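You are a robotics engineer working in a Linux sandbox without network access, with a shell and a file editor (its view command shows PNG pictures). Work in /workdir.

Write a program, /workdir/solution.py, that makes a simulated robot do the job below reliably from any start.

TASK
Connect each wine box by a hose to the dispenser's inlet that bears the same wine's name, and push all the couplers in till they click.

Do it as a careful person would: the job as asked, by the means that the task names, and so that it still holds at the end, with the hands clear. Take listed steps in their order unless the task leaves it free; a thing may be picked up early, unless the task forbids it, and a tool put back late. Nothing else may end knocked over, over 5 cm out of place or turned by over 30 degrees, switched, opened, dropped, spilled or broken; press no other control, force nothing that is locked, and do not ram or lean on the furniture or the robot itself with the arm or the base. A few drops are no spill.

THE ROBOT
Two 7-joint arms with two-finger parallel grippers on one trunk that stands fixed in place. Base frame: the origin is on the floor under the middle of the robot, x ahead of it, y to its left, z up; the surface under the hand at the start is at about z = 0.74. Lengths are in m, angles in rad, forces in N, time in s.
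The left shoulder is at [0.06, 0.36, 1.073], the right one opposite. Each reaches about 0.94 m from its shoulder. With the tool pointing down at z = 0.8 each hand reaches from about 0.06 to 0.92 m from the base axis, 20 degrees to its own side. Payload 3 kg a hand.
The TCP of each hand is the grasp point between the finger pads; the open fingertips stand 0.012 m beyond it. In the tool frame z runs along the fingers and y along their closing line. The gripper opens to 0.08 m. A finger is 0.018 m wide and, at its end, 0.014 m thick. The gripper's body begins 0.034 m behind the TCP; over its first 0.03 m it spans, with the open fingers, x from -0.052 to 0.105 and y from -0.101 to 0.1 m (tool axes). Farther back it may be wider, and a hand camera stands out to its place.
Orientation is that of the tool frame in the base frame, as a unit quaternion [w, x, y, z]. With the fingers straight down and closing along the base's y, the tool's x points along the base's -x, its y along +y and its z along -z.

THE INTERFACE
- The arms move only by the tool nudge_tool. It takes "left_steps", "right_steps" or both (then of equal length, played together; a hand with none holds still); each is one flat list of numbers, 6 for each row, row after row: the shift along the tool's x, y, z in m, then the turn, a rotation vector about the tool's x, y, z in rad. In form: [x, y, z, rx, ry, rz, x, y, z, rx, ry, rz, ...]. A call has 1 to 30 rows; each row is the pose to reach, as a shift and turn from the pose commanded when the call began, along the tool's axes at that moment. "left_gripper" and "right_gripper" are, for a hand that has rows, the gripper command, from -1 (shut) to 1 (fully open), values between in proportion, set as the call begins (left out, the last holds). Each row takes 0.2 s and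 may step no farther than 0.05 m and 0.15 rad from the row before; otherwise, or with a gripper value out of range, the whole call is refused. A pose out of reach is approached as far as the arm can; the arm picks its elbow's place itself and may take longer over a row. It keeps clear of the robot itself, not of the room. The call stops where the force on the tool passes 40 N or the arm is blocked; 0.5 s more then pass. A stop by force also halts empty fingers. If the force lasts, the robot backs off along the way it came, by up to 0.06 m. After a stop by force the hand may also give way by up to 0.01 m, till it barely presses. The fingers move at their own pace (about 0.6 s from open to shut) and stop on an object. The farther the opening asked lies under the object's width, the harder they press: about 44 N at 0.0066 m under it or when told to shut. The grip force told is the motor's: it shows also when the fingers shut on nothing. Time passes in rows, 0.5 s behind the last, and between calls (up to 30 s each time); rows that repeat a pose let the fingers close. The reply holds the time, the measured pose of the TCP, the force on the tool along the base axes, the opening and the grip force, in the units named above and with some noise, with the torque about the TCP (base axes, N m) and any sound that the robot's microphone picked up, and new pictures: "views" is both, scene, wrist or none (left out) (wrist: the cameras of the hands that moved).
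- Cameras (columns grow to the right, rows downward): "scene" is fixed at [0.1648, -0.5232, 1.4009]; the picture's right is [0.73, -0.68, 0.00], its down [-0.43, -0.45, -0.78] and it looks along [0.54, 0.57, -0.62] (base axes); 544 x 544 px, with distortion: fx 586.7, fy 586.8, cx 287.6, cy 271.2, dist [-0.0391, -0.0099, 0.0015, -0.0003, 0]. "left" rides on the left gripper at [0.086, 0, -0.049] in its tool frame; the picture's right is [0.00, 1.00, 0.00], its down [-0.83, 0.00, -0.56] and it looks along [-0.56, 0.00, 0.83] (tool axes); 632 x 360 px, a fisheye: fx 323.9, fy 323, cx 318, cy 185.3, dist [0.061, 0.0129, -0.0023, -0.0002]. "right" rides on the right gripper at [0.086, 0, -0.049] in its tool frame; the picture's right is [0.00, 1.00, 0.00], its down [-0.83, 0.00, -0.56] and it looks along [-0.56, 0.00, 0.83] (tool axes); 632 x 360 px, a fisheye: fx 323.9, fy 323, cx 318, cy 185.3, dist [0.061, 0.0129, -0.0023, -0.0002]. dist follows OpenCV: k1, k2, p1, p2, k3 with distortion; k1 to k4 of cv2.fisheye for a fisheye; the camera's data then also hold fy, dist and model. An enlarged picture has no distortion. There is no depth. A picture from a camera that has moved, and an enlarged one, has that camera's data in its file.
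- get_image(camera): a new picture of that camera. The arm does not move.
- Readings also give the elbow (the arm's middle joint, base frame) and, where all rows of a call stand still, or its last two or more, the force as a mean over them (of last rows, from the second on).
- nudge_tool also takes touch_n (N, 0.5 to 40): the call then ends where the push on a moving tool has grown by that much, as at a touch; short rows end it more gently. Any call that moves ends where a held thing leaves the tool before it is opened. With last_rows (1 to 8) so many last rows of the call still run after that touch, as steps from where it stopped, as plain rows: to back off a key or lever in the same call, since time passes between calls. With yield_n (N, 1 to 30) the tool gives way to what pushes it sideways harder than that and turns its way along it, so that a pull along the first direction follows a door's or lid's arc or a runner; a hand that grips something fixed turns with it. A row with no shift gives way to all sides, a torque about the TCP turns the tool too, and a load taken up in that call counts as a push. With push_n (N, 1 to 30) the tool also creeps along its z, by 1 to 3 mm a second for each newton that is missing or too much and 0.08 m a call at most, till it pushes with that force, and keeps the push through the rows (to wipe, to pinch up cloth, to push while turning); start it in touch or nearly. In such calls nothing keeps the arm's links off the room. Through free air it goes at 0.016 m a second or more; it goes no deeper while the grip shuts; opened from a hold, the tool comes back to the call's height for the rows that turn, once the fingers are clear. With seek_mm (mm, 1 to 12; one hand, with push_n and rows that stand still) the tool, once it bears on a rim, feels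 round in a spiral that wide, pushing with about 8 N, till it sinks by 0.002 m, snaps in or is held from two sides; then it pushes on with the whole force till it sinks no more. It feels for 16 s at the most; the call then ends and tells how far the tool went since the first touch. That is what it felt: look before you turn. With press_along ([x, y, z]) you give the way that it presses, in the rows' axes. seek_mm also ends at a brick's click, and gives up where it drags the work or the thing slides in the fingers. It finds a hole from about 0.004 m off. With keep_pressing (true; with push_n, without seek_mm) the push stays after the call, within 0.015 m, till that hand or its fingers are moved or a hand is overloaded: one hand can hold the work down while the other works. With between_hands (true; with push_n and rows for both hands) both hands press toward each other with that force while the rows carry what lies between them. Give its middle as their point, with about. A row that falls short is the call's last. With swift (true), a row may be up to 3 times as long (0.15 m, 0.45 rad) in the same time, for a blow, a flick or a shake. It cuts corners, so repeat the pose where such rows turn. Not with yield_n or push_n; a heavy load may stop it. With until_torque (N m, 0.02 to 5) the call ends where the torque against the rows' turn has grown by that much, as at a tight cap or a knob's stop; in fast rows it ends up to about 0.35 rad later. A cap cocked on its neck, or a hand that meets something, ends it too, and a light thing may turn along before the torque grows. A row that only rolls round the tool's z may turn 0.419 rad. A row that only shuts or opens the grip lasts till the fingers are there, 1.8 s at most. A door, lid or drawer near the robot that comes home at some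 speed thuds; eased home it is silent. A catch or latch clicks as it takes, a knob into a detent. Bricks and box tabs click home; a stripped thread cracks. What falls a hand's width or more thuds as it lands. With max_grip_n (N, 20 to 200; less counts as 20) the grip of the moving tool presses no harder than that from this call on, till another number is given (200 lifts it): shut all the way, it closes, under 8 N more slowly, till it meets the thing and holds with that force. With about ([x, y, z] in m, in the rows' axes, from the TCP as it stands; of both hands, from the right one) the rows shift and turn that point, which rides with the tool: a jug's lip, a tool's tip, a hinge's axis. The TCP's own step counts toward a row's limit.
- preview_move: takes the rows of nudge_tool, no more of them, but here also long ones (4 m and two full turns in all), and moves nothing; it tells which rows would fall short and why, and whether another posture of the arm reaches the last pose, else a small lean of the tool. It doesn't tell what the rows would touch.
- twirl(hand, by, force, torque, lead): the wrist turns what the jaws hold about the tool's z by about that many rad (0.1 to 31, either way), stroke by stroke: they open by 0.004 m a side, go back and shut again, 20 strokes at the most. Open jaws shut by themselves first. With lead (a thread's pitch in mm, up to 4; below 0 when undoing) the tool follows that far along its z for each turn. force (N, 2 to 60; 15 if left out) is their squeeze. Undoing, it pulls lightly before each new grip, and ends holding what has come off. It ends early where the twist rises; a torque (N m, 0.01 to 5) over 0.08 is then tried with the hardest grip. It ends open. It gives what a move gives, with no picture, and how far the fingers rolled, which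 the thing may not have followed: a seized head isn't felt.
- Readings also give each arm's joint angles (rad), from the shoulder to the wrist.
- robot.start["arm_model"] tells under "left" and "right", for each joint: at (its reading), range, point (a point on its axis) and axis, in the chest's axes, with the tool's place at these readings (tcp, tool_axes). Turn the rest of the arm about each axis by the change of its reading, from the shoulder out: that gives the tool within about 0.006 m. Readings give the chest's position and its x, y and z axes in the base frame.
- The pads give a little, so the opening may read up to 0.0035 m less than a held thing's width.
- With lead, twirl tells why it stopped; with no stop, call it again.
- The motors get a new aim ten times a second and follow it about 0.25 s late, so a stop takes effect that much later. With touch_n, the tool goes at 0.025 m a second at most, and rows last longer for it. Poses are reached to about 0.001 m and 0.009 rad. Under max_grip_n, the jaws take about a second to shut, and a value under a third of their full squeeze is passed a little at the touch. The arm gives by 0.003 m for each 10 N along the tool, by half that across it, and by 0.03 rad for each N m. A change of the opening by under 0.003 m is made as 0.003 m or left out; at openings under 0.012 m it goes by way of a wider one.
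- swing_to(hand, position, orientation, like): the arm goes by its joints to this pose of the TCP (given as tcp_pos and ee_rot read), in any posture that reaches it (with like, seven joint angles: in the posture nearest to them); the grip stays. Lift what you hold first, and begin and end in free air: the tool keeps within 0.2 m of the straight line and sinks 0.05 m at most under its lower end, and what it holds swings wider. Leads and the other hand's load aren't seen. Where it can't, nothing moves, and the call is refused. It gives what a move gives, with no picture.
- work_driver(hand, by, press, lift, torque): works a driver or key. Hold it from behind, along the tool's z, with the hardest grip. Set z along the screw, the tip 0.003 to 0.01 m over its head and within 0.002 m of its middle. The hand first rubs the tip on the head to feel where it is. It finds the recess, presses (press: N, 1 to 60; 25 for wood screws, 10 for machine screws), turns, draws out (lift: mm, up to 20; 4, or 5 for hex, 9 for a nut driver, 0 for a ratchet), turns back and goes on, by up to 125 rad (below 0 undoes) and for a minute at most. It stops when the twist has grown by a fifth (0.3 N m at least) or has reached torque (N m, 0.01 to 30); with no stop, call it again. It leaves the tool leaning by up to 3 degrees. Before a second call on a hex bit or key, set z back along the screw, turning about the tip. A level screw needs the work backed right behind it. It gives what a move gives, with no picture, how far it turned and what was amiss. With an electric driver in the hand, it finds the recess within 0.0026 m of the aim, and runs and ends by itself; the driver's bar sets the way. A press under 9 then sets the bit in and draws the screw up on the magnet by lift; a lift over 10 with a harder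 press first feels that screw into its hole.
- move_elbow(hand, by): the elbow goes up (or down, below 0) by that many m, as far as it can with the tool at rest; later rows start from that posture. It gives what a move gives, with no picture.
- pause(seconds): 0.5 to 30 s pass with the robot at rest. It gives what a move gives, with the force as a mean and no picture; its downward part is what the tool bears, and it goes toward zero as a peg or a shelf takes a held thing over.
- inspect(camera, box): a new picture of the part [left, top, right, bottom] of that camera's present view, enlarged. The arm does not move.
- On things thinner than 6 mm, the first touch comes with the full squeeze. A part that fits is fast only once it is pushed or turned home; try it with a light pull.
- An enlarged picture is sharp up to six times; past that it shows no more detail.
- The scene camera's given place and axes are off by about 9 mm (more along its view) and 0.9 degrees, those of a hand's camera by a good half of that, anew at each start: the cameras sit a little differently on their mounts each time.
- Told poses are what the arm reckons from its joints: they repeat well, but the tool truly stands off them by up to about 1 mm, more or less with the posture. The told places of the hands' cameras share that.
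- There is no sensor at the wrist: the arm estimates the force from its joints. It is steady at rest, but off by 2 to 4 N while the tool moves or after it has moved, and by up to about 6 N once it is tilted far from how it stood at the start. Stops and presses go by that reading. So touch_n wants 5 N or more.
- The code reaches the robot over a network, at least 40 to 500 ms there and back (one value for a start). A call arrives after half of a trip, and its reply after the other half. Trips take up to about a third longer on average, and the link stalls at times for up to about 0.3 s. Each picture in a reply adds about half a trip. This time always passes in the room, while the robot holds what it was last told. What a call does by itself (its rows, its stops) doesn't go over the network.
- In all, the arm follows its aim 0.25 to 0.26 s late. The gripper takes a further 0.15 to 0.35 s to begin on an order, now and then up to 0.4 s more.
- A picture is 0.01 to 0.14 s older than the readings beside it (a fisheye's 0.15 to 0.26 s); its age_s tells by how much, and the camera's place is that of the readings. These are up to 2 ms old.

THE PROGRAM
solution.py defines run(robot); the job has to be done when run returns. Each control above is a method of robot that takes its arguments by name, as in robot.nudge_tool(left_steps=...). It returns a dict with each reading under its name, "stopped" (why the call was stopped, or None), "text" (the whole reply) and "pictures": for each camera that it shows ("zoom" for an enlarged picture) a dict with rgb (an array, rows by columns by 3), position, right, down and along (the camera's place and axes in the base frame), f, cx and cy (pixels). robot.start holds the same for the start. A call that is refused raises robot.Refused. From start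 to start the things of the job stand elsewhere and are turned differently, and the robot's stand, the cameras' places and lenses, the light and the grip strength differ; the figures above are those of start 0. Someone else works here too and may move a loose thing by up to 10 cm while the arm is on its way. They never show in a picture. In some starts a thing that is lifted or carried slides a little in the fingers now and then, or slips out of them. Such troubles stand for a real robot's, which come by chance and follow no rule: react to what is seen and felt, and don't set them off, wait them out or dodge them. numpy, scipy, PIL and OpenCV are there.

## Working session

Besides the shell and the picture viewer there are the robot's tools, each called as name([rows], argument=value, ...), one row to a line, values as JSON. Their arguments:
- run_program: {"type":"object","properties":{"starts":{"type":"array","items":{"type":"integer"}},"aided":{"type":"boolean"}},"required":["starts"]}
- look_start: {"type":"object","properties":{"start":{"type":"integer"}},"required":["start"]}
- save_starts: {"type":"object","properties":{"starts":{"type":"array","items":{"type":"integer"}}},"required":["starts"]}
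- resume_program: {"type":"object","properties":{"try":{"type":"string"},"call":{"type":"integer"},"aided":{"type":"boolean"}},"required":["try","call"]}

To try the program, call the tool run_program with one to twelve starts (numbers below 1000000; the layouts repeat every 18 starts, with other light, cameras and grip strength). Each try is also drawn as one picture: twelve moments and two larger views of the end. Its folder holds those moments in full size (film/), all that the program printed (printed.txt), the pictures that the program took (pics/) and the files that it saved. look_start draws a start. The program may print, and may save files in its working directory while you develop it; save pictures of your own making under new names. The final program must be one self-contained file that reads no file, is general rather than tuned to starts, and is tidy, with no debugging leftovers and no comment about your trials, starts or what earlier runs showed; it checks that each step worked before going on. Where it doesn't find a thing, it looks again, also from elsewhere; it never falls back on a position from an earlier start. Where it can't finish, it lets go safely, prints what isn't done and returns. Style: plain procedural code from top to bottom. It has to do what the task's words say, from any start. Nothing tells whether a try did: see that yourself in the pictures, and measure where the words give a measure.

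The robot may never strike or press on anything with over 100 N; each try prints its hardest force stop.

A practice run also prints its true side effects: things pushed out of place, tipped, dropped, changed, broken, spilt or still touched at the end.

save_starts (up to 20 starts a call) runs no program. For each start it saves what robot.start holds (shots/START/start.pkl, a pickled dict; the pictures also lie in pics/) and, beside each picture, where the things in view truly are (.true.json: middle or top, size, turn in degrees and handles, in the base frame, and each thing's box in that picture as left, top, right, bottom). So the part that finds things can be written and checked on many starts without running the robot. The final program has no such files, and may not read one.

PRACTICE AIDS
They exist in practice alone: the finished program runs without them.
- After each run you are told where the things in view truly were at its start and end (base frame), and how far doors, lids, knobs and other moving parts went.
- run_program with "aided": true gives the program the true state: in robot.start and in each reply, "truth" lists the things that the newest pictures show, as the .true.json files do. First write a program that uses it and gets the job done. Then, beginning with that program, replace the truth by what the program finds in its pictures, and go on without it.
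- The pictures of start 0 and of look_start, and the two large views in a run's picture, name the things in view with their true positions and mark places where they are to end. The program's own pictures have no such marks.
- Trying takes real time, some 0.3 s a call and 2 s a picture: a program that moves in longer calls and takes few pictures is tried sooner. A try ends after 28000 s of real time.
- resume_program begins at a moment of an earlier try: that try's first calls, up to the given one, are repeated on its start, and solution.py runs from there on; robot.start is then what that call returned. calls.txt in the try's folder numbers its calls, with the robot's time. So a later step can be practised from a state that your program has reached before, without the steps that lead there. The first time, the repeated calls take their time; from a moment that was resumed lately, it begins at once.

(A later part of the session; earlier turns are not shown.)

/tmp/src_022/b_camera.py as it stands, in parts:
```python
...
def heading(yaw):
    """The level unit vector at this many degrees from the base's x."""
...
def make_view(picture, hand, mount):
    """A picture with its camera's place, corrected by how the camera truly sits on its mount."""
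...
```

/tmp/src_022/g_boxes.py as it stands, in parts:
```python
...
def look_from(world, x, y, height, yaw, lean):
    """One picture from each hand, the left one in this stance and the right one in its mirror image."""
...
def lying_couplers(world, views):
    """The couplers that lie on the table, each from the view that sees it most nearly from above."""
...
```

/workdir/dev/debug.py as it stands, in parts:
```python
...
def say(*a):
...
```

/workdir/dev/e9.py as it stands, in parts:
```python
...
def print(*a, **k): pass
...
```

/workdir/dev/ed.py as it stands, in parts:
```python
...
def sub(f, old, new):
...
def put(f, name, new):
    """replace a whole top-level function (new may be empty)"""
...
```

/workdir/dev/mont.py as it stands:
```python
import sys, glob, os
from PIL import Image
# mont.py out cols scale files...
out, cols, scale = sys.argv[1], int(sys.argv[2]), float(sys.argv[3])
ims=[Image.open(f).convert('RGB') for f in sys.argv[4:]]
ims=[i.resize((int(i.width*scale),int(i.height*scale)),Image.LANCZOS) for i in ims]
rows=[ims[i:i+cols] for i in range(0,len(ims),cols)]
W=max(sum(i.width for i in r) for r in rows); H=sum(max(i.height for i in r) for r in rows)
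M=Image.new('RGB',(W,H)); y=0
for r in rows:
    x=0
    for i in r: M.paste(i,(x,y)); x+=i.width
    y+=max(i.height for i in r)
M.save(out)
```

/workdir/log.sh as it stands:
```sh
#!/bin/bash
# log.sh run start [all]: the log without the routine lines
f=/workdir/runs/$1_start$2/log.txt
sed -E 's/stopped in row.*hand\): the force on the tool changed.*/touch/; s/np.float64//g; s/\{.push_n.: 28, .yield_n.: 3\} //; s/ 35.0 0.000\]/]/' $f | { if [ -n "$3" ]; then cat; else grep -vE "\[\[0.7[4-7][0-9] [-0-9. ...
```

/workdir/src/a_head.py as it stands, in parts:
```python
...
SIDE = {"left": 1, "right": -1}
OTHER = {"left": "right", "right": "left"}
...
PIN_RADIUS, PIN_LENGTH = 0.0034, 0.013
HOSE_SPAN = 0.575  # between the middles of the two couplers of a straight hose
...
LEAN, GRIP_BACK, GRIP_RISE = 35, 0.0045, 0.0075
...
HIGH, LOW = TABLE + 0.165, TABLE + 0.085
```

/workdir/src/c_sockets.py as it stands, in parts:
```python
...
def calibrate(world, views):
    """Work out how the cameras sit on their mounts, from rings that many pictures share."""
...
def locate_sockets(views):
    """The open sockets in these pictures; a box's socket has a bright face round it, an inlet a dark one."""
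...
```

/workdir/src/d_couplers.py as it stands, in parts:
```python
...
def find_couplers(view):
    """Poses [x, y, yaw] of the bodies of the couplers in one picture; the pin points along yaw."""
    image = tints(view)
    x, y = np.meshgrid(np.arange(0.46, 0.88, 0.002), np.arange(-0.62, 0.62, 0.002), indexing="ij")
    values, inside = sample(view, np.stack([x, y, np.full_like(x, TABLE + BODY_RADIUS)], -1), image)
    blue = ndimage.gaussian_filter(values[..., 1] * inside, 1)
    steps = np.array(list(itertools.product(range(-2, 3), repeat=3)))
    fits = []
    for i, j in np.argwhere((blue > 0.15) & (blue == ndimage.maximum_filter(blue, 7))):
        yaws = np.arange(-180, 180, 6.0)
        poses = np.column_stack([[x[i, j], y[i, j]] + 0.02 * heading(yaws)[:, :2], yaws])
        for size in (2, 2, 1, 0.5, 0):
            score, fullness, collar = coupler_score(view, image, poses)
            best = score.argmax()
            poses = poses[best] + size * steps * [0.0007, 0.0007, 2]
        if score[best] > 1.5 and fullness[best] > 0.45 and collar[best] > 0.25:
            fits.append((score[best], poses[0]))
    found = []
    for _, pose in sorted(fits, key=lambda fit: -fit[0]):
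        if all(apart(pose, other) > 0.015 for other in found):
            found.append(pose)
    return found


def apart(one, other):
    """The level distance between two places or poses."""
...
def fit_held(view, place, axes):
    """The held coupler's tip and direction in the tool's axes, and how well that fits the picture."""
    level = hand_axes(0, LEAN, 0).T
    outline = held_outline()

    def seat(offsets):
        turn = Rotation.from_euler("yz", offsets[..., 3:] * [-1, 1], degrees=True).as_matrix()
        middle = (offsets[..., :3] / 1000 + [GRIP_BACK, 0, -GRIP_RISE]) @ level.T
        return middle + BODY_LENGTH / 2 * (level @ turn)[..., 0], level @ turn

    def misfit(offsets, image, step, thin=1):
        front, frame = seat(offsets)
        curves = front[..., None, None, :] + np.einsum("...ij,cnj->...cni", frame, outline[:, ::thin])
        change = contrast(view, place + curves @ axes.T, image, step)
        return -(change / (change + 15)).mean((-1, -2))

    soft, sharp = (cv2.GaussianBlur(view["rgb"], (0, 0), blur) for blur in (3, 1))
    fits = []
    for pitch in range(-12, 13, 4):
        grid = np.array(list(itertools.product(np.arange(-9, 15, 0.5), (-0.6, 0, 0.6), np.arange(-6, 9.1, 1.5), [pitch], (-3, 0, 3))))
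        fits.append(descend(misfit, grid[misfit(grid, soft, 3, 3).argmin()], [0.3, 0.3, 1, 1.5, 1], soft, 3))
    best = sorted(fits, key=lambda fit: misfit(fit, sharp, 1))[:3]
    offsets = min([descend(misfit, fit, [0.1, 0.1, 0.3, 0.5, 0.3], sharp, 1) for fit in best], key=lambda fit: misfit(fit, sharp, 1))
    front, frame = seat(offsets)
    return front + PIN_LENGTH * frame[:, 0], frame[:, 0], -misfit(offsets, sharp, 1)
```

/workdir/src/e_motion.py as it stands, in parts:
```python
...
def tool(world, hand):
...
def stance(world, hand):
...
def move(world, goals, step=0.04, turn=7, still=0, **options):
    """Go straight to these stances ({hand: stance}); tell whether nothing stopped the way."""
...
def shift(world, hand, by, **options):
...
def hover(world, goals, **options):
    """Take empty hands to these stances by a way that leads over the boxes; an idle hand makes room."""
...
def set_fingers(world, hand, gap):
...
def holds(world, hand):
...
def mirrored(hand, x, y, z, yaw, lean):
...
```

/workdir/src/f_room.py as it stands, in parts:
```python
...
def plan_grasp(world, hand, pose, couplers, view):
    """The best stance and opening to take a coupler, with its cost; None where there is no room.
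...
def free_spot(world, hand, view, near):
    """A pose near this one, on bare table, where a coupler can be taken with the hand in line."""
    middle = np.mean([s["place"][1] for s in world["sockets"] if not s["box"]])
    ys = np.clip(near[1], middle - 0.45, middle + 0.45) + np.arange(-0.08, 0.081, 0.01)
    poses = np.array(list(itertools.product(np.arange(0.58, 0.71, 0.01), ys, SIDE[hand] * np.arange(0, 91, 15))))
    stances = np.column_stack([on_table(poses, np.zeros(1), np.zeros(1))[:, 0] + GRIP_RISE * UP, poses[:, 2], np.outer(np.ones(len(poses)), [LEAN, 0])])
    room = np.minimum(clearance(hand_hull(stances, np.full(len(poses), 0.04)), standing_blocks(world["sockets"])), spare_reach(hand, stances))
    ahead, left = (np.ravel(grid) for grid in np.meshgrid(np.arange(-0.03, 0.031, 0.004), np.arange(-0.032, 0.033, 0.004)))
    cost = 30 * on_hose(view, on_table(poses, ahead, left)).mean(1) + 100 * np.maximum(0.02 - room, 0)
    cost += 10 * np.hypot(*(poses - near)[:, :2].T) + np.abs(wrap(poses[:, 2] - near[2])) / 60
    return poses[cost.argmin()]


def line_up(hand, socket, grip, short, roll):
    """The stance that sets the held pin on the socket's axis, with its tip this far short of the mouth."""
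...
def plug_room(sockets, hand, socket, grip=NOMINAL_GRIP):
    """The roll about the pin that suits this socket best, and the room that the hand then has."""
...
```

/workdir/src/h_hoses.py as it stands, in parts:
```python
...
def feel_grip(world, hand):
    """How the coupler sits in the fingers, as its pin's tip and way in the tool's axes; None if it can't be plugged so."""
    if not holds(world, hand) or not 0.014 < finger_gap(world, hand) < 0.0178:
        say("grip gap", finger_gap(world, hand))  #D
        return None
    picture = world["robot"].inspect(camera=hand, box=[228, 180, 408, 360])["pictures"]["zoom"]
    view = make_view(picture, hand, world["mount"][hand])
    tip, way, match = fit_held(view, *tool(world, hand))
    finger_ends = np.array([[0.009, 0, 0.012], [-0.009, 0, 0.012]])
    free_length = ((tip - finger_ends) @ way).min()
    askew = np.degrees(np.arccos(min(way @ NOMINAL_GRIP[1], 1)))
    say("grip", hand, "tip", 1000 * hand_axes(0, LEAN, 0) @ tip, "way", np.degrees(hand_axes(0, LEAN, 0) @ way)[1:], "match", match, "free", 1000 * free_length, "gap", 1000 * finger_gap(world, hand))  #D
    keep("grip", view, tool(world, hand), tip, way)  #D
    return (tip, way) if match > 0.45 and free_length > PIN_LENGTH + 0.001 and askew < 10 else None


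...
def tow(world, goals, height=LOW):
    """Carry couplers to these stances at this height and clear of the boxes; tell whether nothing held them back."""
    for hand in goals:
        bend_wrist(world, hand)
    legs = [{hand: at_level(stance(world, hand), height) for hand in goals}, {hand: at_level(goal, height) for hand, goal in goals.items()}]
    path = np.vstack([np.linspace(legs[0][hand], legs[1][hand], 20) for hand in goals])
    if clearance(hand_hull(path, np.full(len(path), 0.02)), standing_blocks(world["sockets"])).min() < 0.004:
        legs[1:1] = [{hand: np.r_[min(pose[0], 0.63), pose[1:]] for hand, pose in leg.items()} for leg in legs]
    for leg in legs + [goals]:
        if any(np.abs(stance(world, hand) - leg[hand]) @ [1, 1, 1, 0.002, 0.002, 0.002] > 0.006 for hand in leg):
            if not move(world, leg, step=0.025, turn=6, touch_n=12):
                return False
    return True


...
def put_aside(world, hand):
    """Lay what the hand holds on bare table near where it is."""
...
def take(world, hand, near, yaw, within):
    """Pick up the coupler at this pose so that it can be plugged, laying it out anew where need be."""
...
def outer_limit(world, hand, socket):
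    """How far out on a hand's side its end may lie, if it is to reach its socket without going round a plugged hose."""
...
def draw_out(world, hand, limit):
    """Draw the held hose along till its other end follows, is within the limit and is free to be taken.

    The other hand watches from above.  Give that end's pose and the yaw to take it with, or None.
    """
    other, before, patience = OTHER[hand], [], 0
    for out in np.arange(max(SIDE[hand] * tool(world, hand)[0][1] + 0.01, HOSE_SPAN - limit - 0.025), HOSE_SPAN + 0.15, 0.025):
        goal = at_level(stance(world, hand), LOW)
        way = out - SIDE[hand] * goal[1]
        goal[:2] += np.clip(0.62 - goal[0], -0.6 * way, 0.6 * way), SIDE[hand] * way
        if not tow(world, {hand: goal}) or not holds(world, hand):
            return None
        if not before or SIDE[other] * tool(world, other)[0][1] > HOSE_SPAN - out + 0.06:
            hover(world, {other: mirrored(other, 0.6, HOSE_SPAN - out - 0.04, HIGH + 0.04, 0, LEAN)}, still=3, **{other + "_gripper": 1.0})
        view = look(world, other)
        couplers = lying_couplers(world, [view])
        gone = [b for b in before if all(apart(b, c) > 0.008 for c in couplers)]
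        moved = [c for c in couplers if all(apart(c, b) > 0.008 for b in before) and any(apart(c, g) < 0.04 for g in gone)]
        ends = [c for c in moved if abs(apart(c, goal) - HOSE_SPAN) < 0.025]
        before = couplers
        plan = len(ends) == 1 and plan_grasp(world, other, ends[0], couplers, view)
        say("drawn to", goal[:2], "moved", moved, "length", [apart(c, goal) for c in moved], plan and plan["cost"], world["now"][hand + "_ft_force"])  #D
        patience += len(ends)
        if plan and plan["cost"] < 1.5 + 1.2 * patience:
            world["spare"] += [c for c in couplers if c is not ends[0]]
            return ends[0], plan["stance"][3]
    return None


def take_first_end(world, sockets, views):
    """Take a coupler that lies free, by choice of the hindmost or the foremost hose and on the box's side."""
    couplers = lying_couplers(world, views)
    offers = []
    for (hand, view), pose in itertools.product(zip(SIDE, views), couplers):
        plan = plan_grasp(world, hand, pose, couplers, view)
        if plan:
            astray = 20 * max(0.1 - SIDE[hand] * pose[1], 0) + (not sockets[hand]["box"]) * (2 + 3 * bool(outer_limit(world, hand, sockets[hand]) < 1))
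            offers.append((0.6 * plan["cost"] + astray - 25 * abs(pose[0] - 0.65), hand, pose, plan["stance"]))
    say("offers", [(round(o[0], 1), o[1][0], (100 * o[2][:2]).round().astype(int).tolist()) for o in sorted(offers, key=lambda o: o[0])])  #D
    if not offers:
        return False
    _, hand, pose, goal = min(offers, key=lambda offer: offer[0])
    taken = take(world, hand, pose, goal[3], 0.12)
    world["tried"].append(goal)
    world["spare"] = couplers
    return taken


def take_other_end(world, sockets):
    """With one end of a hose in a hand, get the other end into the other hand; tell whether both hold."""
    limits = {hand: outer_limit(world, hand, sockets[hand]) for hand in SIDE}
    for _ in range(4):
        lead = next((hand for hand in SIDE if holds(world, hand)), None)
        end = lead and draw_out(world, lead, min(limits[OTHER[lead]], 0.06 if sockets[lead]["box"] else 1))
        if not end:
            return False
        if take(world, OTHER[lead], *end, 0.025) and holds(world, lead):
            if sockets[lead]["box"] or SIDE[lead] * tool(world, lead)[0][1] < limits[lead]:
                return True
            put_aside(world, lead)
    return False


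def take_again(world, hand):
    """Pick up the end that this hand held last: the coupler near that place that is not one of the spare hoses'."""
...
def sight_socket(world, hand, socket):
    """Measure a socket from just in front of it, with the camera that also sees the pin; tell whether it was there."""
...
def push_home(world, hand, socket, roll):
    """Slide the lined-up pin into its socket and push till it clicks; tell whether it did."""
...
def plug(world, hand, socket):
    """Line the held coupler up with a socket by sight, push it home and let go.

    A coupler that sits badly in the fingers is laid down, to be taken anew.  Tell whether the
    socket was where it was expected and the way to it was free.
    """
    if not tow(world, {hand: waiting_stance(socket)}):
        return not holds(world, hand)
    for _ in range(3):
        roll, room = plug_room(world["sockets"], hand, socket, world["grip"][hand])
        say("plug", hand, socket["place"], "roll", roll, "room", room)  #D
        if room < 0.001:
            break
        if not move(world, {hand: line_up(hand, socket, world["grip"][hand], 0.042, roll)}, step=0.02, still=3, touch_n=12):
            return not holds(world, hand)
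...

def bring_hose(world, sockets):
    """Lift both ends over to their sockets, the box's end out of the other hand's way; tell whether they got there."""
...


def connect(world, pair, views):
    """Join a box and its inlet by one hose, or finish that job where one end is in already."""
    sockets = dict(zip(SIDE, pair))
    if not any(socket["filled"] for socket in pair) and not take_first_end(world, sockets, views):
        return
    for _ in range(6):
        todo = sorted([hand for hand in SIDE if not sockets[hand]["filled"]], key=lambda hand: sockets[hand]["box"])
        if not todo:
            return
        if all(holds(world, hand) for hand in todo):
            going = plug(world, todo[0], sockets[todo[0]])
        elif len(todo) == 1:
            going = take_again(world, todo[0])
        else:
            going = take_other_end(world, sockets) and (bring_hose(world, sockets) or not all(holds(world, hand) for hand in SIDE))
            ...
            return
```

View /workdir/runs/024_start3/film.png

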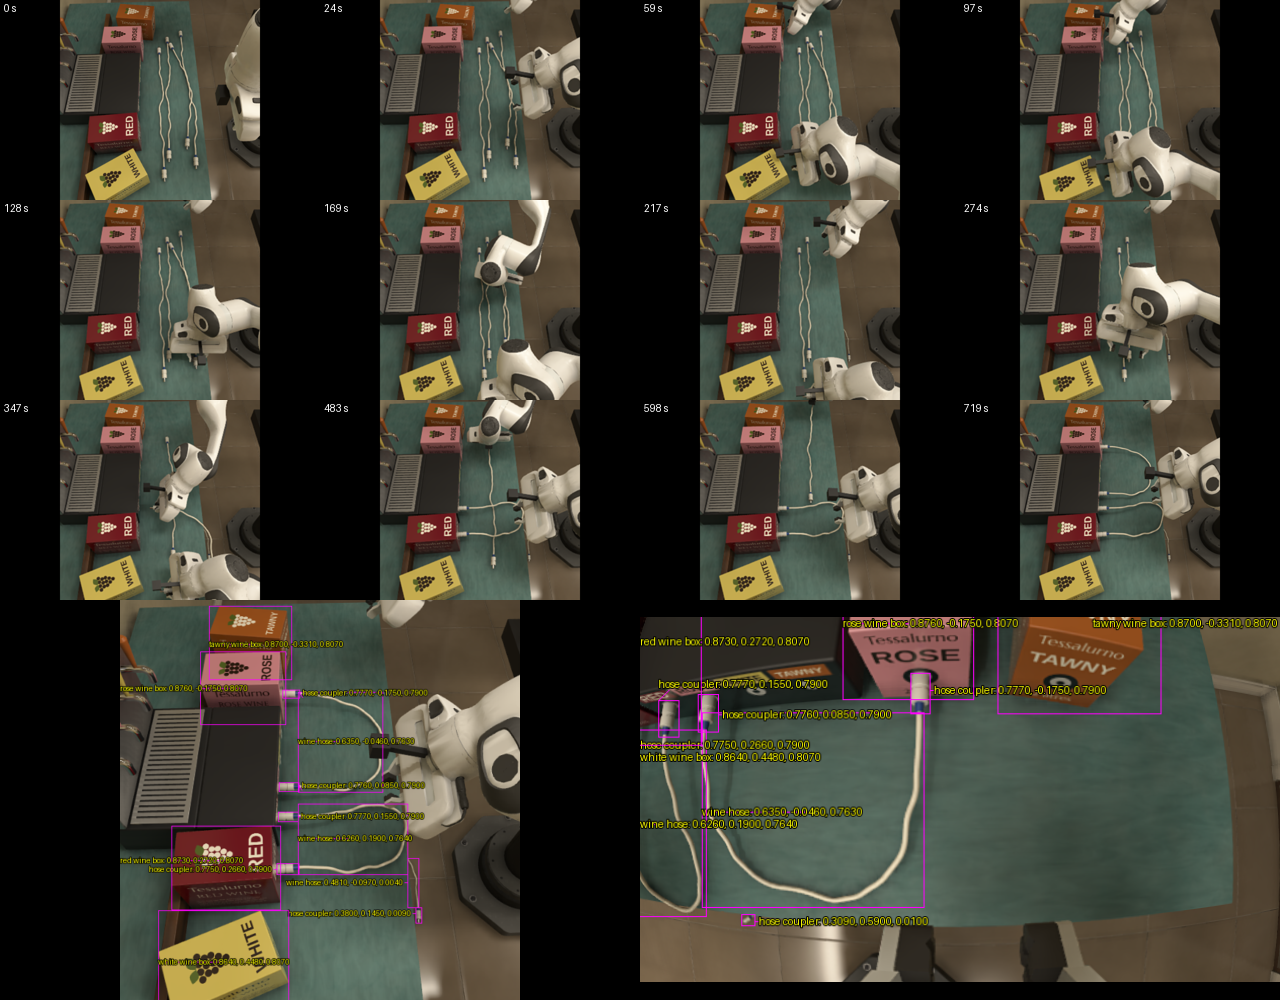

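```bash
cd /workdir && awk '$2>140 && $2<232' runs/024_start3/calls.txt | grep -v nudge | tr '\n' ';'; ls runs/024_start3/pics | grep png | sed -n 15,40p | tr '\n' ' '
```

```text
65 147.2 s get_image;67 149.9 s get_image;69 152.6 s get_image;71 155.3 s get_image;73 160.8 s get_image;79 174.8 s inspect;84 197.4 s inspect;85 199.3 s get_image;93 217.1 s get_image;94 218.8 s move_elbow;96 221.2 s get_image;98 224.1 s get_image;100 226.8 s get_image;101 228.6 s move_elbow;069_right.png 072_left.png 079_zoom.png 085_right.png 087_right.png 089_right.png 092_right.png 094_right.png 101_zoom.png 108_zoom.png 109_right.png 119_right.png 122_right.png 124_right.png 126_right.png 131_right.png 133_right.png 135_right.png 137_right.png 140_right.png 143_right.png 144_left.png 152_left.png 153_right.png 156_left.png 162_zoom.png 
```

```bash
cd /workdir && P=runs/024_start3/pics; python3 dev/mont.py v/m.png 2 0.9 $P/085_right.png $P/094_right.png $P/109_right.png $P/119_right.png
```

```text
(no output)
```

View /workdir/v/m.png

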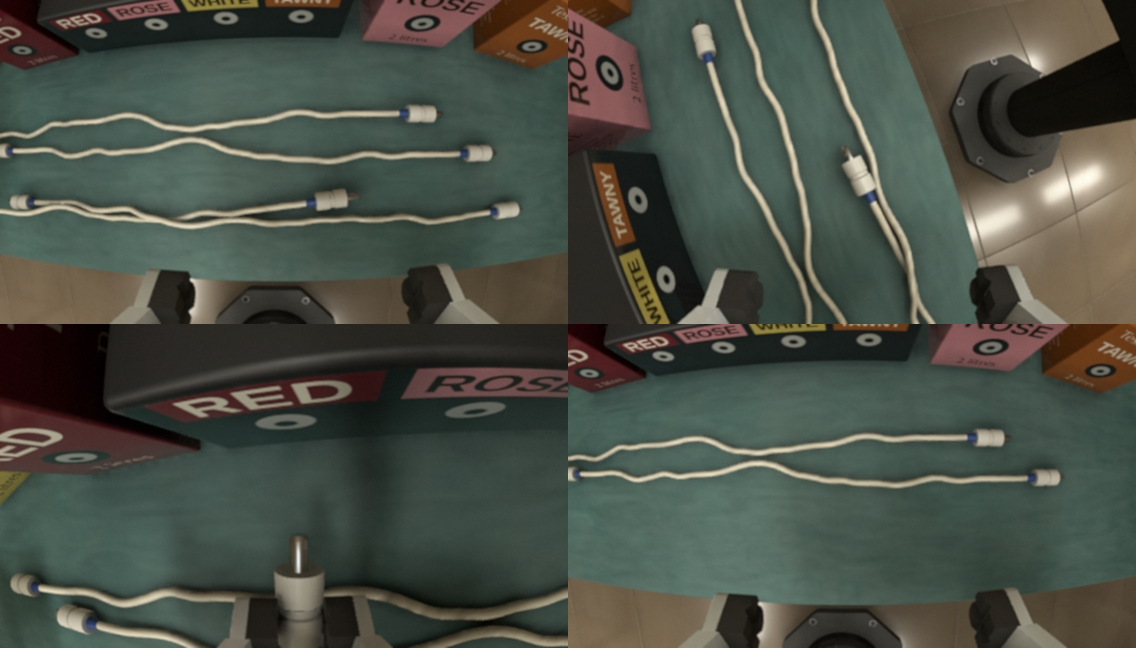

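```bash
cd /workdir && cat > /tmp/e.py <<'E'
exec(open('/workdir/dev/ed.py').read())
sub('d_couplers.py','for pitch in range(-12, 13, 4):','for pitch in range(-16, 17, 4):')
sub('d_couplers.py','np.arange(-0.62, 0.62, 0.002), indexing','np.arange(-0.72, 0.72, 0.002), indexing')
sub('h_hoses.py','match > 0.45 and free_length > PIN_LENGTH + 0.001 and askew < 10','match > 0.35 and free_length > PIN_LENGTH + 0.001 and askew < 18')
sub('f_room.py','''    return poses[cost.argmin()]''','''    if holds(world, OTHER[hand]):
        cost += 200 * np.maximum(np.hypot(*(poses[:, :2] - tool(world, OTHER[hand])[0][:2]).T) - HOSE_SPAN + 0.02, 0)
    return poses[cost.argmin()]''')
sub('h_hoses.py','''        goal[:2] += np.clip(0.62 - goal[0], -0.6 * way, 0.6 * way), SIDE[hand] * way
''','''        goal[:2] += np.clip(0.62 - goal[0], -0.6 * way, 0.6 * way), SIDE[hand] * way
        if goal[0] < 0.65:
            goal[3] += np.clip(SIDE[hand] * 80 - goal[3], -500 * way, 500 * way)
''')
sub('h_hoses.py','''plan["cost"] < 1.5 + 1.2 * patience:''','''plan["cost"] < (2.3 * patience if out < HOSE_SPAN + 0.07 else 100):''')
sub('h_hoses.py','0.06 if sockets[lead]["box"] else 1','0.1 if sockets[lead]["box"] else 1')
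put('h_hoses.py','take_first_end','''
def take_first_end(world, sockets, views):
    """Take a coupler that lies free, by choice of the hindmost or the foremost hose and on the box's side."""
    if len(lying_couplers(world, views)) < sum(not s["filled"] for s in world["sockets"]):
        views = views + look_from(world, 0.59, 0.42, 0.26, 0, 40)
    couplers = lying_couplers(world, views)
    offers = []
    for hand, pose in itertools.product(SIDE, couplers):
        view = min(views, key=lambda v: apart(v["place"], pose))
        plan = SIDE[hand] * heading(pose[2])[1] > -0.3 and plan_grasp(world, hand, pose, couplers, view)
        if plan:
            astray = 10 * max(0.1 - SIDE[hand] * pose[1], 0) + (not sockets[hand]["box"]) * (2 if outer_limit(world, hand, sockets[hand]) > 1 else 5)
            offers.append((0.6 * plan["cost"] + astray - 25 * abs(pose[0] - 0.65), hand, pose, plan["stance"]))
    say("offers", [(round(o[0], 1), o[1][0], (100 * o[2][:2]).round().astype(int).tolist()) for o in sorted(offers, key=lambda o: o[0])])  #D
    if not offers:
        return False
    _, hand, pose, goal = min(offers, key=lambda offer: offer[0])
    taken = take(world, hand, pose, goal[3], 0.12)
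    world["tried"].append(goal)
    world["spare"] = couplers
    return taken
''')
put('h_hoses.py','waiting_stance','''
def waiting_stance(hand, socket):
    """Where a hand keeps the hose nearly straight while its other end is at this socket, so that no loop hangs off the table."""
    return np.array([0.66, socket["place"][1] + SIDE[hand] * 0.45, LOW, SIDE[hand] * 60, LEAN, 0])
''')
put('h_hoses.py','bring_hose','')
put('h_hoses.py','plug','''
def plug(world, hand, sockets):
    """Line the held coupler up with its socket by sight, push it home and let go.

    A coupler that sits badly in the fingers is laid down, to be taken anew.  Tell whether the
    socket was where it was expected and the way to it was free.
    """
    socket, other = sockets[hand], OTHER[hand]
    for attempt in range(3):
        roll, room = plug_room(world["sockets"], hand, socket, world["grip"][hand])
        say("plug", hand, socket["place"], "roll", roll, "room", room)  #D
        if room < 0.001:
            break
        goals = {hand: line_up(hand, socket, world["grip"][hand], 0.042, roll)}
        if holds(world, other):
            goals[other] = waiting_stance(other, socket)
        if not (tow(world, goals, HIGH if socket["box"] else LOW) if attempt == 0 else move(world, goals, step=0.005)):
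            return not all(holds(world, each) for each in goals)
        world["grip"][hand] = feel_grip(world, hand)
        if not world["grip"][hand]:
            break
        if not sight_socket(world, hand, socket):
            return False
        if push_home(world, hand, socket, roll):
            socket["filled"] = True
            set_fingers(world, hand, 0.028)
            shift(world, hand, -0.04 * tool(world, hand)[1][:, 2], step=0.015)
            hover(world, {hand: mirrored(hand, 0.58, max(0.36, SIDE[hand] * socket["place"][1]), HIGH + 0.05, 0, LEAN)})
            return True
        shift(world, hand, -0.03 * heading(socket["yaw"]), step=0.004)
        if not holds(world, hand):
            return True
    if sockets[other]["filled"] and holds(world, hand):
        tow(world, {hand: waiting_stance(hand, sockets[other])})
    put_aside(world, hand)
    return True
''')
put('h_hoses.py','connect','''
def connect(world, pair, views):
    """Join a box and its inlet by one hose, the inlet first, or finish that job where one end is in already."""
    sockets = dict(zip(SIDE, pair))
    going = any(socket["filled"] for socket in pair) or take_first_end(world, sockets, views)
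    for _ in range(8):
        todo = sorted([hand for hand in SIDE if not sockets[hand]["filled"]], key=lambda hand: sockets[hand]["box"])
        if not going or not todo:
            return
        if all(holds(world, hand) for hand in todo):
            going = plug(world, todo[0], sockets)
        else:
            going = take_again(world, todo[0]) if len(todo) == 1 else take_other_end(world, sockets)
''')
sub('h_hoses.py','''    for leg in legs + [goals]:
        if any(np.abs(stance(world, hand) - leg[hand]) @ [1, 1, 1, 0.002, 0.002, 0.002] > 0.006 for hand in leg):
            if not move(world, leg, step=0.025, turn=6, touch_n=12):
                return False
    return True
''','''    legs = [leg for leg, last in zip(legs + [goals], [{hand: stance(world, hand) for hand in goals}] + legs)
            if any(np.abs(leg[hand] - last[hand]).max() > 0.003 for hand in goals)]
    return all(move(world, leg, step=0.025, turn=6, touch_n=12) for leg in legs)
''')
E
python3 /tmp/e.py && ./build.sh dev
```

```text
1115 solution.py
```

run_program(starts=[3,2,0,4])

```text
start 3: the program ran to its end; ended at 678 s after 279 calls; force stops 0; side effects: none; picture: runs/025_start3/film.png
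truly, at the start (base frame, m): wine hose middle [0.586, -0.004, 0.745]; hose coupler middle [0.602, 0.291, 0.749], turned -8.0 degrees; hose coupler middle [0.596, -0.299, 0.749], turned 2.0 degrees; wine hose middle [0.582, 0.071, 0.746]; hose coupler middle [0.575, 0.365, 0.749], turned -3.0 degrees; hose coupler middle [0.648, -0.216, 0.749], turned 20.0 degrees; wine hose middle [0.668, 0.04, 0.744]; hose coupler middle [0.675, 0.337, 0.749], turned -1.0 degrees; hose coupler middle [0.666, -0.257, 0.749], turned 2.0 degrees; wine hose middle [0.701, 0.111, 0.744]; hose coupler middle [0.694, 0.408, 0.749], turned 1.0 degrees; hose coupler middle [0.708, -0.185, 0.749], turned 1.0 degrees; tawny wine box middle [0.817, -0.323, 0.807], turned -98.0 degrees; rose wine box middle [0.87, -0.175, 0.807], turned -90.0 degrees
truly, at the end (base frame, m): wine hose middle [0.633, -0.039, 0.764]; hose coupler middle [0.776, 0.085, 0.79], turned -87.0 degrees; hose coupler middle [0.777, -0.175, 0.79], turned 92.0 degrees; wine hose middle [0.626, 0.209, 0.764]; hose coupler middle [0.775, 0.265, 0.79], turned -85.0 degrees; hose coupler middle [0.776, 0.154, 0.79], turned 98.0 degrees; wine hose middle [0.632, -0.18, 0.763]; hose coupler middle [0.776, -0.055, 0.79], turned -89.0 degrees; hose coupler middle [0.772, -0.318, 0.79], turned 82.0 degrees; wine hose middle [0.655, 0.197, 0.764]; hose coupler middle [0.772, 0.413, 0.79], turned -69.0 degrees; hose coupler middle [0.776, 0.015, 0.79], turned 92.0 degrees; red wine box middle [0.873, 0.272, 0.807], turned -86.0 degrees; rose wine box middle [0.876, -0.175, 0.807], turned -90.0 degrees; tawny wine box middle [0.87, -0.331, 0.807], turned -97.0 degrees; white wine box middle [0.864, 0.449, 0.807], turned -69.0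 degrees
Done: every box is connected to its inlet.

start 2: the program ran to its end; ended at 752 s after 310 calls; force stops 0; side effects: none; picture: runs/025_start2/film.png
truly, at the start (base frame, m): wine hose middle [0.631, -0.181, 0.746]; hose coupler middle [0.768, 0.066, 0.749], turned -48.0 degrees; hose coupler middle [0.625, -0.463, 0.749], turned 16.0 degrees; wine hose middle [0.717, 0.085, 0.744]; hose coupler middle [0.695, 0.38, 0.749], turned 4.0 degrees; hose coupler middle [0.74, -0.21, 0.749], turned 4.0 degrees; wine hose middle [0.671, -0.136, 0.746]; hose coupler middle [0.639, 0.159, 0.749], turned 5.0 degrees; hose coupler middle [0.688, -0.432, 0.749], turned -2.0 degrees; wine hose middle [0.627, -0.015, 0.745]; hose coupler middle [0.646, 0.277, 0.749], turned 5.0 degrees; hose coupler middle [0.524, -0.284, 0.749], turned -39.0 degrees; white wine box middle [0.84, 0.317, 0.807], turned -75.0 degrees; red wine box middle [0.875, 0.18, 0.807], turned -90.0 degrees
truly, at the end (base frame, m): wine hose middle [0.641, 0.075, 0.765]; hose coupler middle [0.777, 0.179, 0.79], turned -88.0 degrees; hose coupler middle [0.776, 0.054, 0.79], turned -95.0 degrees; wine hose middle [0.653, 0.103, 0.762]; hose coupler middle [0.771, 0.301, 0.79], turned -79.0 degrees; hose coupler middle [0.776, -0.085, 0.79], turned 140.0 degrees; wine hose middle [0.634, -0.13, 0.765]; hose coupler middle [0.776, -0.015, 0.79], turned -89.0 degrees; hose coupler middle [0.777, -0.273, 0.79], turned -89.0 degrees; wine hose middle [0.632, -0.279, 0.768]; hose coupler middle [0.776, -0.155, 0.79], turned 93.0 degrees; hose coupler middle [0.775, -0.408, 0.79], turned -86.0 degrees; red wine box middle [0.876, 0.18, 0.807], turned -90.0 degrees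; rose wine box middle [0.875, -0.272, 0.807], turned -90.0 degrees; white wine box middle [0.868, 0.32, 0.807], turned -79.0 degrees; tawny wine box middle [0.873, -0.402, 0.807], turned -86.0 degrees
Done: every box is connected to its inlet.

start 0: the program ran to its end; ended at 54 s after 32 calls; force stops 0; side effects: none; picture: runs/025_start0/film.png
truly, at the start (base frame, m): wine hose middle [0.581, -0.015, 0.744]; hose coupler middle [0.563, 0.281, 0.749], turned 4.0 degrees; hose coupler middle [0.6, -0.311, 0.749], turned 4.0 degrees; wine hose middle [0.636, 0.108, 0.744]; hose coupler middle [0.632, 0.404, 0.749], turned 1.0 degrees; hose coupler middle [0.64, -0.189, 0.749], turned 1.0 degrees; wine hose middle [0.719, 0.003, 0.744]; hose coupler middle [0.742, 0.298, 0.749], turned -4.0 degrees; hose coupler middle [0.678, -0.291, 0.749], turned -10.0 degrees; wine hose middle [0.725, 0.087, 0.747]; hose coupler middle [0.721, 0.374, 0.749], turned 177.0 degrees; rose wine box middle [0.838, -0.179, 0.807], turned -90.0 degrees
truly, at the end (base frame, m): wine hose middle [0.581, -0.015, 0.744]; hose coupler middle [0.563, 0.281, 0.749], turned 4.0 degrees; hose coupler middle [0.6, -0.311, 0.749], turned 4.0 degrees; wine hose middle [0.636, 0.108, 0.744]; hose coupler middle [0.632, 0.404, 0.749], turned 1.0 degrees; hose coupler middle [0.64, -0.189, 0.749], turned 1.0 degrees; wine hose middle [0.719, 0.003, 0.744]; hose coupler middle [0.742, 0.298, 0.749], turned -4.0 degrees; hose coupler middle [0.678, -0.291, 0.749], turned -10.0 degrees; wine hose middle [0.725, 0.087, 0.747]; hose coupler middle [0.721, 0.374, 0.749], turned 177.0 degrees; tawny wine box middle [0.86, -0.32, 0.807], turned -96.0 degrees; white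 wine box middle [0.867, 0.418, 0.807], turned -86.0 degrees; red wine box middle [0.875, 0.28, 0.807], turned -90.0 degrees; rose wine box middle [0.838, -0.179, 0.807], turned -90.0 degrees
Not done: I could not find all boxes and inlets, so no hose is connected.

start 4: the program ran to its end; ended at 650 s after 316 calls; force stops 0; side effects: none; picture: runs/025_start4/film.png
truly, at the start (base frame, m): wine hose middle [0.579, -0.027, 0.744]; hose coupler middle [0.593, 0.269, 0.749], turned -3.0 degrees; hose coupler middle [0.566, -0.323, 0.749], turned -3.0 degrees; wine hose middle [0.61, 0.112, 0.745]; hose coupler middle [0.612, 0.409, 0.749], turned 2.0 degrees; hose coupler middle [0.64, -0.182, 0.749], turned 2.0 degrees; wine hose middle [0.645, -0.022, 0.744]; hose coupler middle [0.648, 0.27, 0.749], turned 9.0 degrees; hose coupler middle [0.615, -0.314, 0.749], turned 0.0 degrees; wine hose middle [0.748, 0.15, 0.744]; hose coupler middle [0.742, 0.447, 0.749], turned 1.0 degrees; hose coupler middle [0.754, -0.146, 0.749], turned 1.0 degrees; red wine box middle [0.851, 0.276, 0.807], turned -96.0 degrees; white wine box middle [0.86, 0.407, 0.807], turned -93.0 degrees; tawny wine box middle [0.842, -0.314, 0.807], turned -92.0 degrees; rose wine box middle [0.866, -0.187, 0.807], turned -90.0 degrees
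truly, at the end (base frame, m): wine hose middle [0.635, -0.047, 0.762]; hose coupler middle [0.776, 0.085, 0.79], turned -86.0 degrees; hose coupler middle [0.777, -0.187, 0.79], turned 93.0 degrees; wine hose middle [0.626, 0.225, 0.763]; hose coupler middle [0.774, 0.28, 0.79], turned -94.0 degrees; hose coupler middle [0.776, 0.155, 0.79], turned 93.0 degrees; wine hose middle [0.634, -0.184, 0.763]; hose coupler middle [0.776, -0.055, 0.79], turned -89.0 degrees; hose coupler middle [0.776, -0.312, 0.79], turned 89.0 degrees; wine hose middle [0.66, 0.214, 0.764]; hose coupler middle [0.775, 0.411, 0.79], turned -92.0 degrees; hose coupler middle [0.776, 0.015, 0.79], turned 91.0 degrees; red wine box middle [0.872, 0.272, 0.807], turned -94.0 degrees; rose wine box middle [0.876, -0.187, 0.807], turned -90.0 degrees; tawny wine box middle [0.875, -0.315, 0.807], turned -92.0 degrees; white wine box middle [0.874, 0.406, 0.807], turned -93.0 degrees
Done: every box is connected to its inlet.
```

```bash
cd /workdir && for s in 3 2 4; do ./log.sh 025 $s | grep -vE "offers|drawn|grasp .*cost [01]\."; echo; done; ls runs/025_start0/pics | grep png | tr '\n' ' '; P=runs/025_start0/pics; python3 dev/mont.py v/m.png 2 0.9 $(ls $P/*.png | sed -n '10,13p')
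```

```text
  113 === pair [0.265 0.154]
  159 grasp right [0.610 -0.045 0.761 -85.0] gap 0.027 cost 6.3
  173 grip right tip [31.5 0.428 -12.3] way [0.342 0.218] match 0.480 free 17.2 gap 16.2
  190 grip right tip [32.1 -0.798 -12.8] way [-0.065 0.251] match 0.465 free 17.8 gap 16.2
  261 === pair [0.084 -0.175]
  282 grip right tip [32.1 0.532 -7.3] way [0.744 -0.460] match 0.471 free 17.9 gap 16.5
  315    ! left [[0.652 0.033 0.907 132.6 34.9 -0.193]]  [] [left hand out of reach, approached as far as the arm can: row 21 (row 21: 
  315 grasp left [0.626 0.053 0.761 97.0] gap 0.027 cost 6.3
  329 grip left tip [31.8 0.083 -6.1] way [0.047 1.7] match 0.557 free 17.5 gap 16.5
  343 grip left tip [32.0 -0.169 -6.3] way [0.376 1.7] match 0.531 free 17.7 gap 16.5
  382 grip right tip [32.5 -0.556 -5.1] way [-0.412 3.5] match 0.556 free 18.2 gap 16.5
  409 === pair [-0.056 -0.320]
  431 grip right tip [31.7 0.450 -8.0] way [1.1 0.193] match 0.457 free 17.4 gap 16.5
  521 grip right tip [32.1 -0.959 -7.5] way [-0.816 0.579] match 0.461 free 17.8 gap 16.2
  547 === pair [0.416 0.014]
  567 grip left tip [31.2 -0.755 -8.4] way [-1.3 -0.380] match 0.535 free 17.0 gap 16.5
  603 grip right tip [31.6 0.725 -7.9] way [1.3 -0.282] match 0.430 free 17.3 gap 16.5
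  614 grip right tip [31.7 -0.382 -7.5] way [0.262 -0.259] match 0.443 free 17.4 gap 16.5

   68 === pair [0.180 0.055]
   74 grasp left [0.763 0.061 0.756 11.0] gap 0.045 cost 2.3
   89 grip left tip [26.7 -2.2 -22.0] way [-7.8 -19.6] match 0.146 free 17.8 gap 16.4
   89 lay down left [0.700 0.055 45.0]
  247 === pair [-0.015 -0.277]
  300 grasp left [0.556 0.015 0.761 115.0] gap 0.027 cost 6.3
  315 grip left tip [31.8 0.181 -4.9] way [1.1 7.2] match 0.583 free 17.4 gap 16.6
  328 grip left tip [32.2 -0.401 -5.3] way [1.4 7.2] match 0.500 free 17.7 gap 16.6
  390 === pair [-0.156 -0.408]
  398 grasp right [0.732 -0.207 0.756 -33.0] gap 0.080 cost 3.8
  410 bad gap 0.032
  416 grasp right [0.727 -0.208 0.756 -37.0] gap 0.060 cost 7.1
  428 bad gap 0.031
  432 grasp right [0.729 -0.208 0.756 -20.0] gap 0.080 cost 8.8
  444 bad gap 0.033
  452 === pair [-0.155 -0.408]
  462 grasp right [0.594 0.030 0.761 -86.0] gap 0.027 cost 6.3
  520 grasp left [0.560 -0.055 0.756 139.0] gap 0.045 cost 5.1
  535 grip left tip [43.3 -1.9 -9.4] way [-2.5 0.100] match 0.612 free 29.1 gap 16.4
  549 grip left tip [43.3 -1.5 -9.8] way [-1.6 -0.010] match 0.549 free 29.0 gap 16.2
  588 grip right tip [30.6 -0.613 -9.1] way [-0.208 6.2] match 0.585 free 15.8 gap 16.0
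  599 grip right tip [30.7 -0.321 -6.7] way [-0.167 10.6] match 0.589 free 15.8 gap 16.0
  611 push short -18.2 [3.9 23.3 0.134] [-27.1 -1.3 2.8] heard: snap
  629 === pair [0.304 -0.085]
  634 grasp left [0.687 0.373 0.756 60.0] gap 0.080 cost 2.4
  682 grip right tip [35.2 -1.0 -14.1] way [-0.540 -7.0] match 0.554 free 22.0 gap 16.6
  695 grip right tip [35.5 -0.952 -13.0] way [-0.494 -6.7] match 0.593 free 22.0 gap 16.6
  740 push short -16.4 [10.5 33.7 -0.075] [-25.2 -1.9 -0.200] heard: snap

  106 === pair [0.282 0.154]
  125 grip left tip [32.7 -0.298 -10.0] way [1.1 -1.0] match 0.626 free 18.6 gap 16.5
  143 grasp right [0.675 -0.044 0.756 -44.0] gap 0.060 cost 3.2
  156 grip right tip [21.0 -0.946 -7.3] way [-2.7 25.3] match 0.266 free 4.9 gap 16.5
  156 lay down right [0.620 0.000 -75.0]
  185 grip right tip [31.6 -0.524 -9.1] way [0.069 -2.8] match 0.543 free 17.5 gap 16.5
  198 grip right tip [31.9 -0.597 -8.7] way [-0.212 -2.7] match 0.533 free 17.8 gap 16.5
  260 === pair [0.084 -0.188]
  279 grip right tip [31.1 -0.879 -8.6] way [-0.488 -0.217] match 0.401 free 16.8 gap 16.5
  322 grip left tip [31.2 -1.2 -6.6] way [0.214 3.2] match 0.598 free 16.8 gap 16.5
  367 push short -12.9 [0.219 34.6 -0.068] [-28.9 -4.5 0.100] heard: snap
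  381 === pair [-0.056 -0.313]
  401 grip right tip [32.1 -0.518 -7.8] way [-0.312 -0.564] match 0.449 free 17.9 gap 16.5
  446 grip left tip [32.0 -0.055 -9.0] way [1.3 -0.523] match 0.606 free 17.8 gap 16.5
  456 grip left tip [31.8 -1.2 -6.6] way [-0.070 3.6] match 0.588 free 17.4 gap 16.5
  492 grip right tip [32.4 -1.0 -7.7] way [-0.673 -0.726] match 0.490 free 18.2 gap 16.5
  515 === pair [0.411 0.014]
  519 grasp left [0.737 0.441 0.756 35.0] gap 0.060 cost 4.3
  530 bad gap 0.032
  534 grasp left [0.731 0.441 0.756 23.0] gap 0.080 cost 7.0
  574 grasp right [0.684 0.101 0.761 -40.0] gap 0.045 cost 7.5
  587 grip right tip [31.8 -0.388 -12.5] way [0.609 0.466] match 0.485 free 17.5 gap 16.3
  600 grip right tip [31.8 -0.620 -12.3] way [0.330 0.438] match 0.484 free 17.4 gap 16.3

000_left.png 000_right.png 000_scene.png 002_left.png 003_right.png 006_left.png 007_right.png 010_left.png 011_right.png 018_left.png 019_right.png 021_left.png 023_right.png 027_left.png 028_right.png 030_left.png 032_right.png 036_left.png 037_right.png 039_left.png 041_right.png 
```

View /workdir/v/m.png

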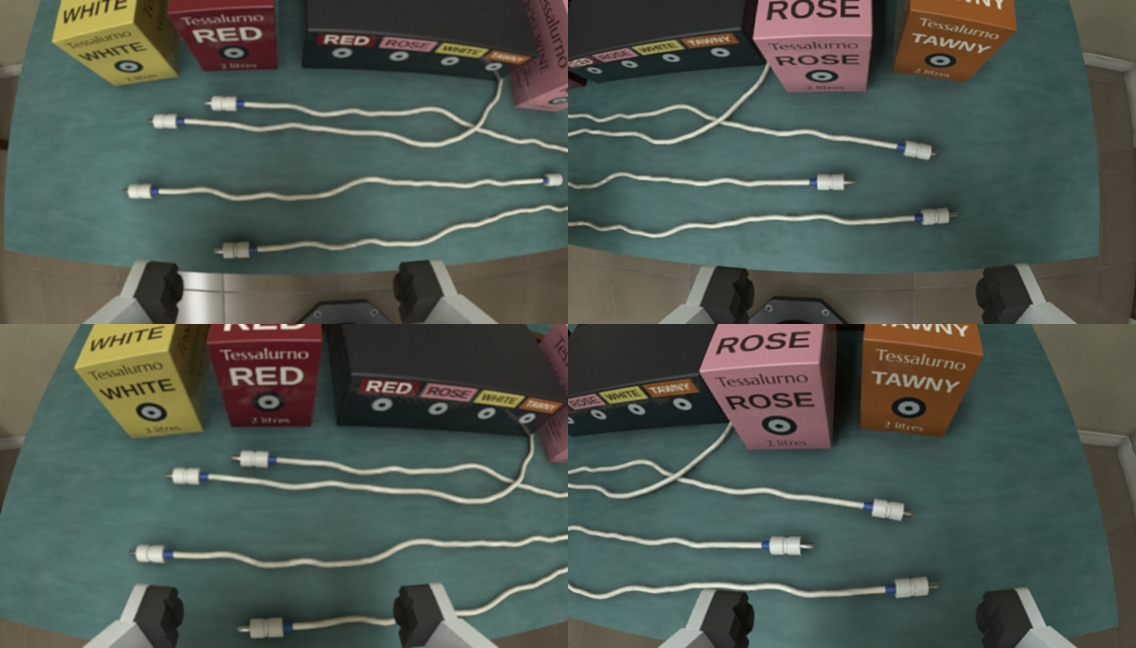

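```bash
cd /workdir && cat > dev/pics.py <<'E'
exec(open('/workdir/dev/data.py').read())
def load(f, mount=np.zeros(6)):
    j=json.load(open(f[:-4]+'.json')); j['rgb']=cv2.imread(f)[...,::-1]
    return make_view(j,'left' if 'left' in f else 'right',mount)
def first(run,n=12):
    fs=[f for f in sorted(glob.glob(f'/workdir/runs/{run}/pics/*.png')) if 'left' in f or 'right' in f][:n]
    views=[load(f) for f in fs]; world={"mount":{h:np.zeros(6) for h in SIDE}}
    calibrate(world,views); return world,views
E
cat runs/025_start0/pics/018_left.json; python3 - <<'E'
exec(open('/workdir/dev/pics.py').read())
for n in (12,16,20):
    w,v=first('025_start0',n); print(w['mount'])
    for s in sorted(locate_sockets(v[-4:]),key=lambda s:-s['place'][1]): print(s['place'],s['box'],len(s['views']))
E
```

```text
{"position": [0.6242, 0.2209, 1.0921], "right": [-0.0007, -1.0, 0.0014], "down": [-0.9948, 0.0005, -0.1019], "along": [0.1019, -0.0014, -0.9948], "f": 323.9, "cx": 318.0, "cy": 185.3, "fy": 323.0, "dist": [0.061, 0.0129, -0.0023, -0.0002], "model": "fisheye", "age_s": 0.25}{'left': array([-0.0005, -0.0012, -0.0016,  0.0043,  0.0018,  0.0025]), 'right': array([-0.0041, -0.0015,  0.0064, -0.004 , -0.0025, -0.004 ])}
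[0.7826 0.4138 0.79  ] True 2
[0.7905 0.2804 0.79  ] True 2
[0.7906 0.1551 0.79  ] False 3
[0.8084 0.1302 0.79  ] True 1
[0.8169 0.1231 0.79  ] True 1
[0.7907 0.0853 0.79  ] False 4
[0.7908 0.0151 0.79  ] False 4
[ 0.7908 -0.055   0.79  ] False 4
[ 0.7541 -0.1791  0.79  ] True 2
[ 0.7763 -0.3115  0.79  ] True 2
{'left': array([-0.0005, -0.0012, -0.0015,  0.0044,  0.0017,  0.0027]), 'right': array([-0.0041, -0.0015,  0.0065, -0.004 , -0.0025, -0.0045])}
[0.7824 0.4139 0.79  ] True 2
[0.7904 0.2804 0.79  ] True 2
[0.7906 0.1555 0.79  ] False 4
[0.8081 0.1304 0.79  ] True 1
[0.7906 0.0853 0.79  ] False 4
[0.7906 0.0152 0.79  ] False 4
[ 0.7907 -0.0549  0.79  ] False 4
[ 0.7538 -0.1791  0.79  ] True 3
[ 0.7761 -0.3115  0.79  ] True 2
{'left': array([-0.0005, -0.0012, -0.0014,  0.0045,  0.0018,  0.0025]), 'right': array([-0.0041, -0.0014,  0.0063, -0.0039, -0.0025, -0.0047])}
[0.7825 0.4137 0.79  ] True 2
[0.7905 0.2803 0.79  ] True 2
[0.7905 0.1554 0.79  ] False 3
[0.808  0.1306 0.79  ] True 1
[0.7907 0.0852 0.79  ] False 3
[0.7906 0.0149 0.79  ] False 4
[ 0.7907 -0.055   0.79  ] False 3
[ 0.7539 -0.1792  0.79  ] True 2
[ 0.7762 -0.3115  0.79  ] True 2
```

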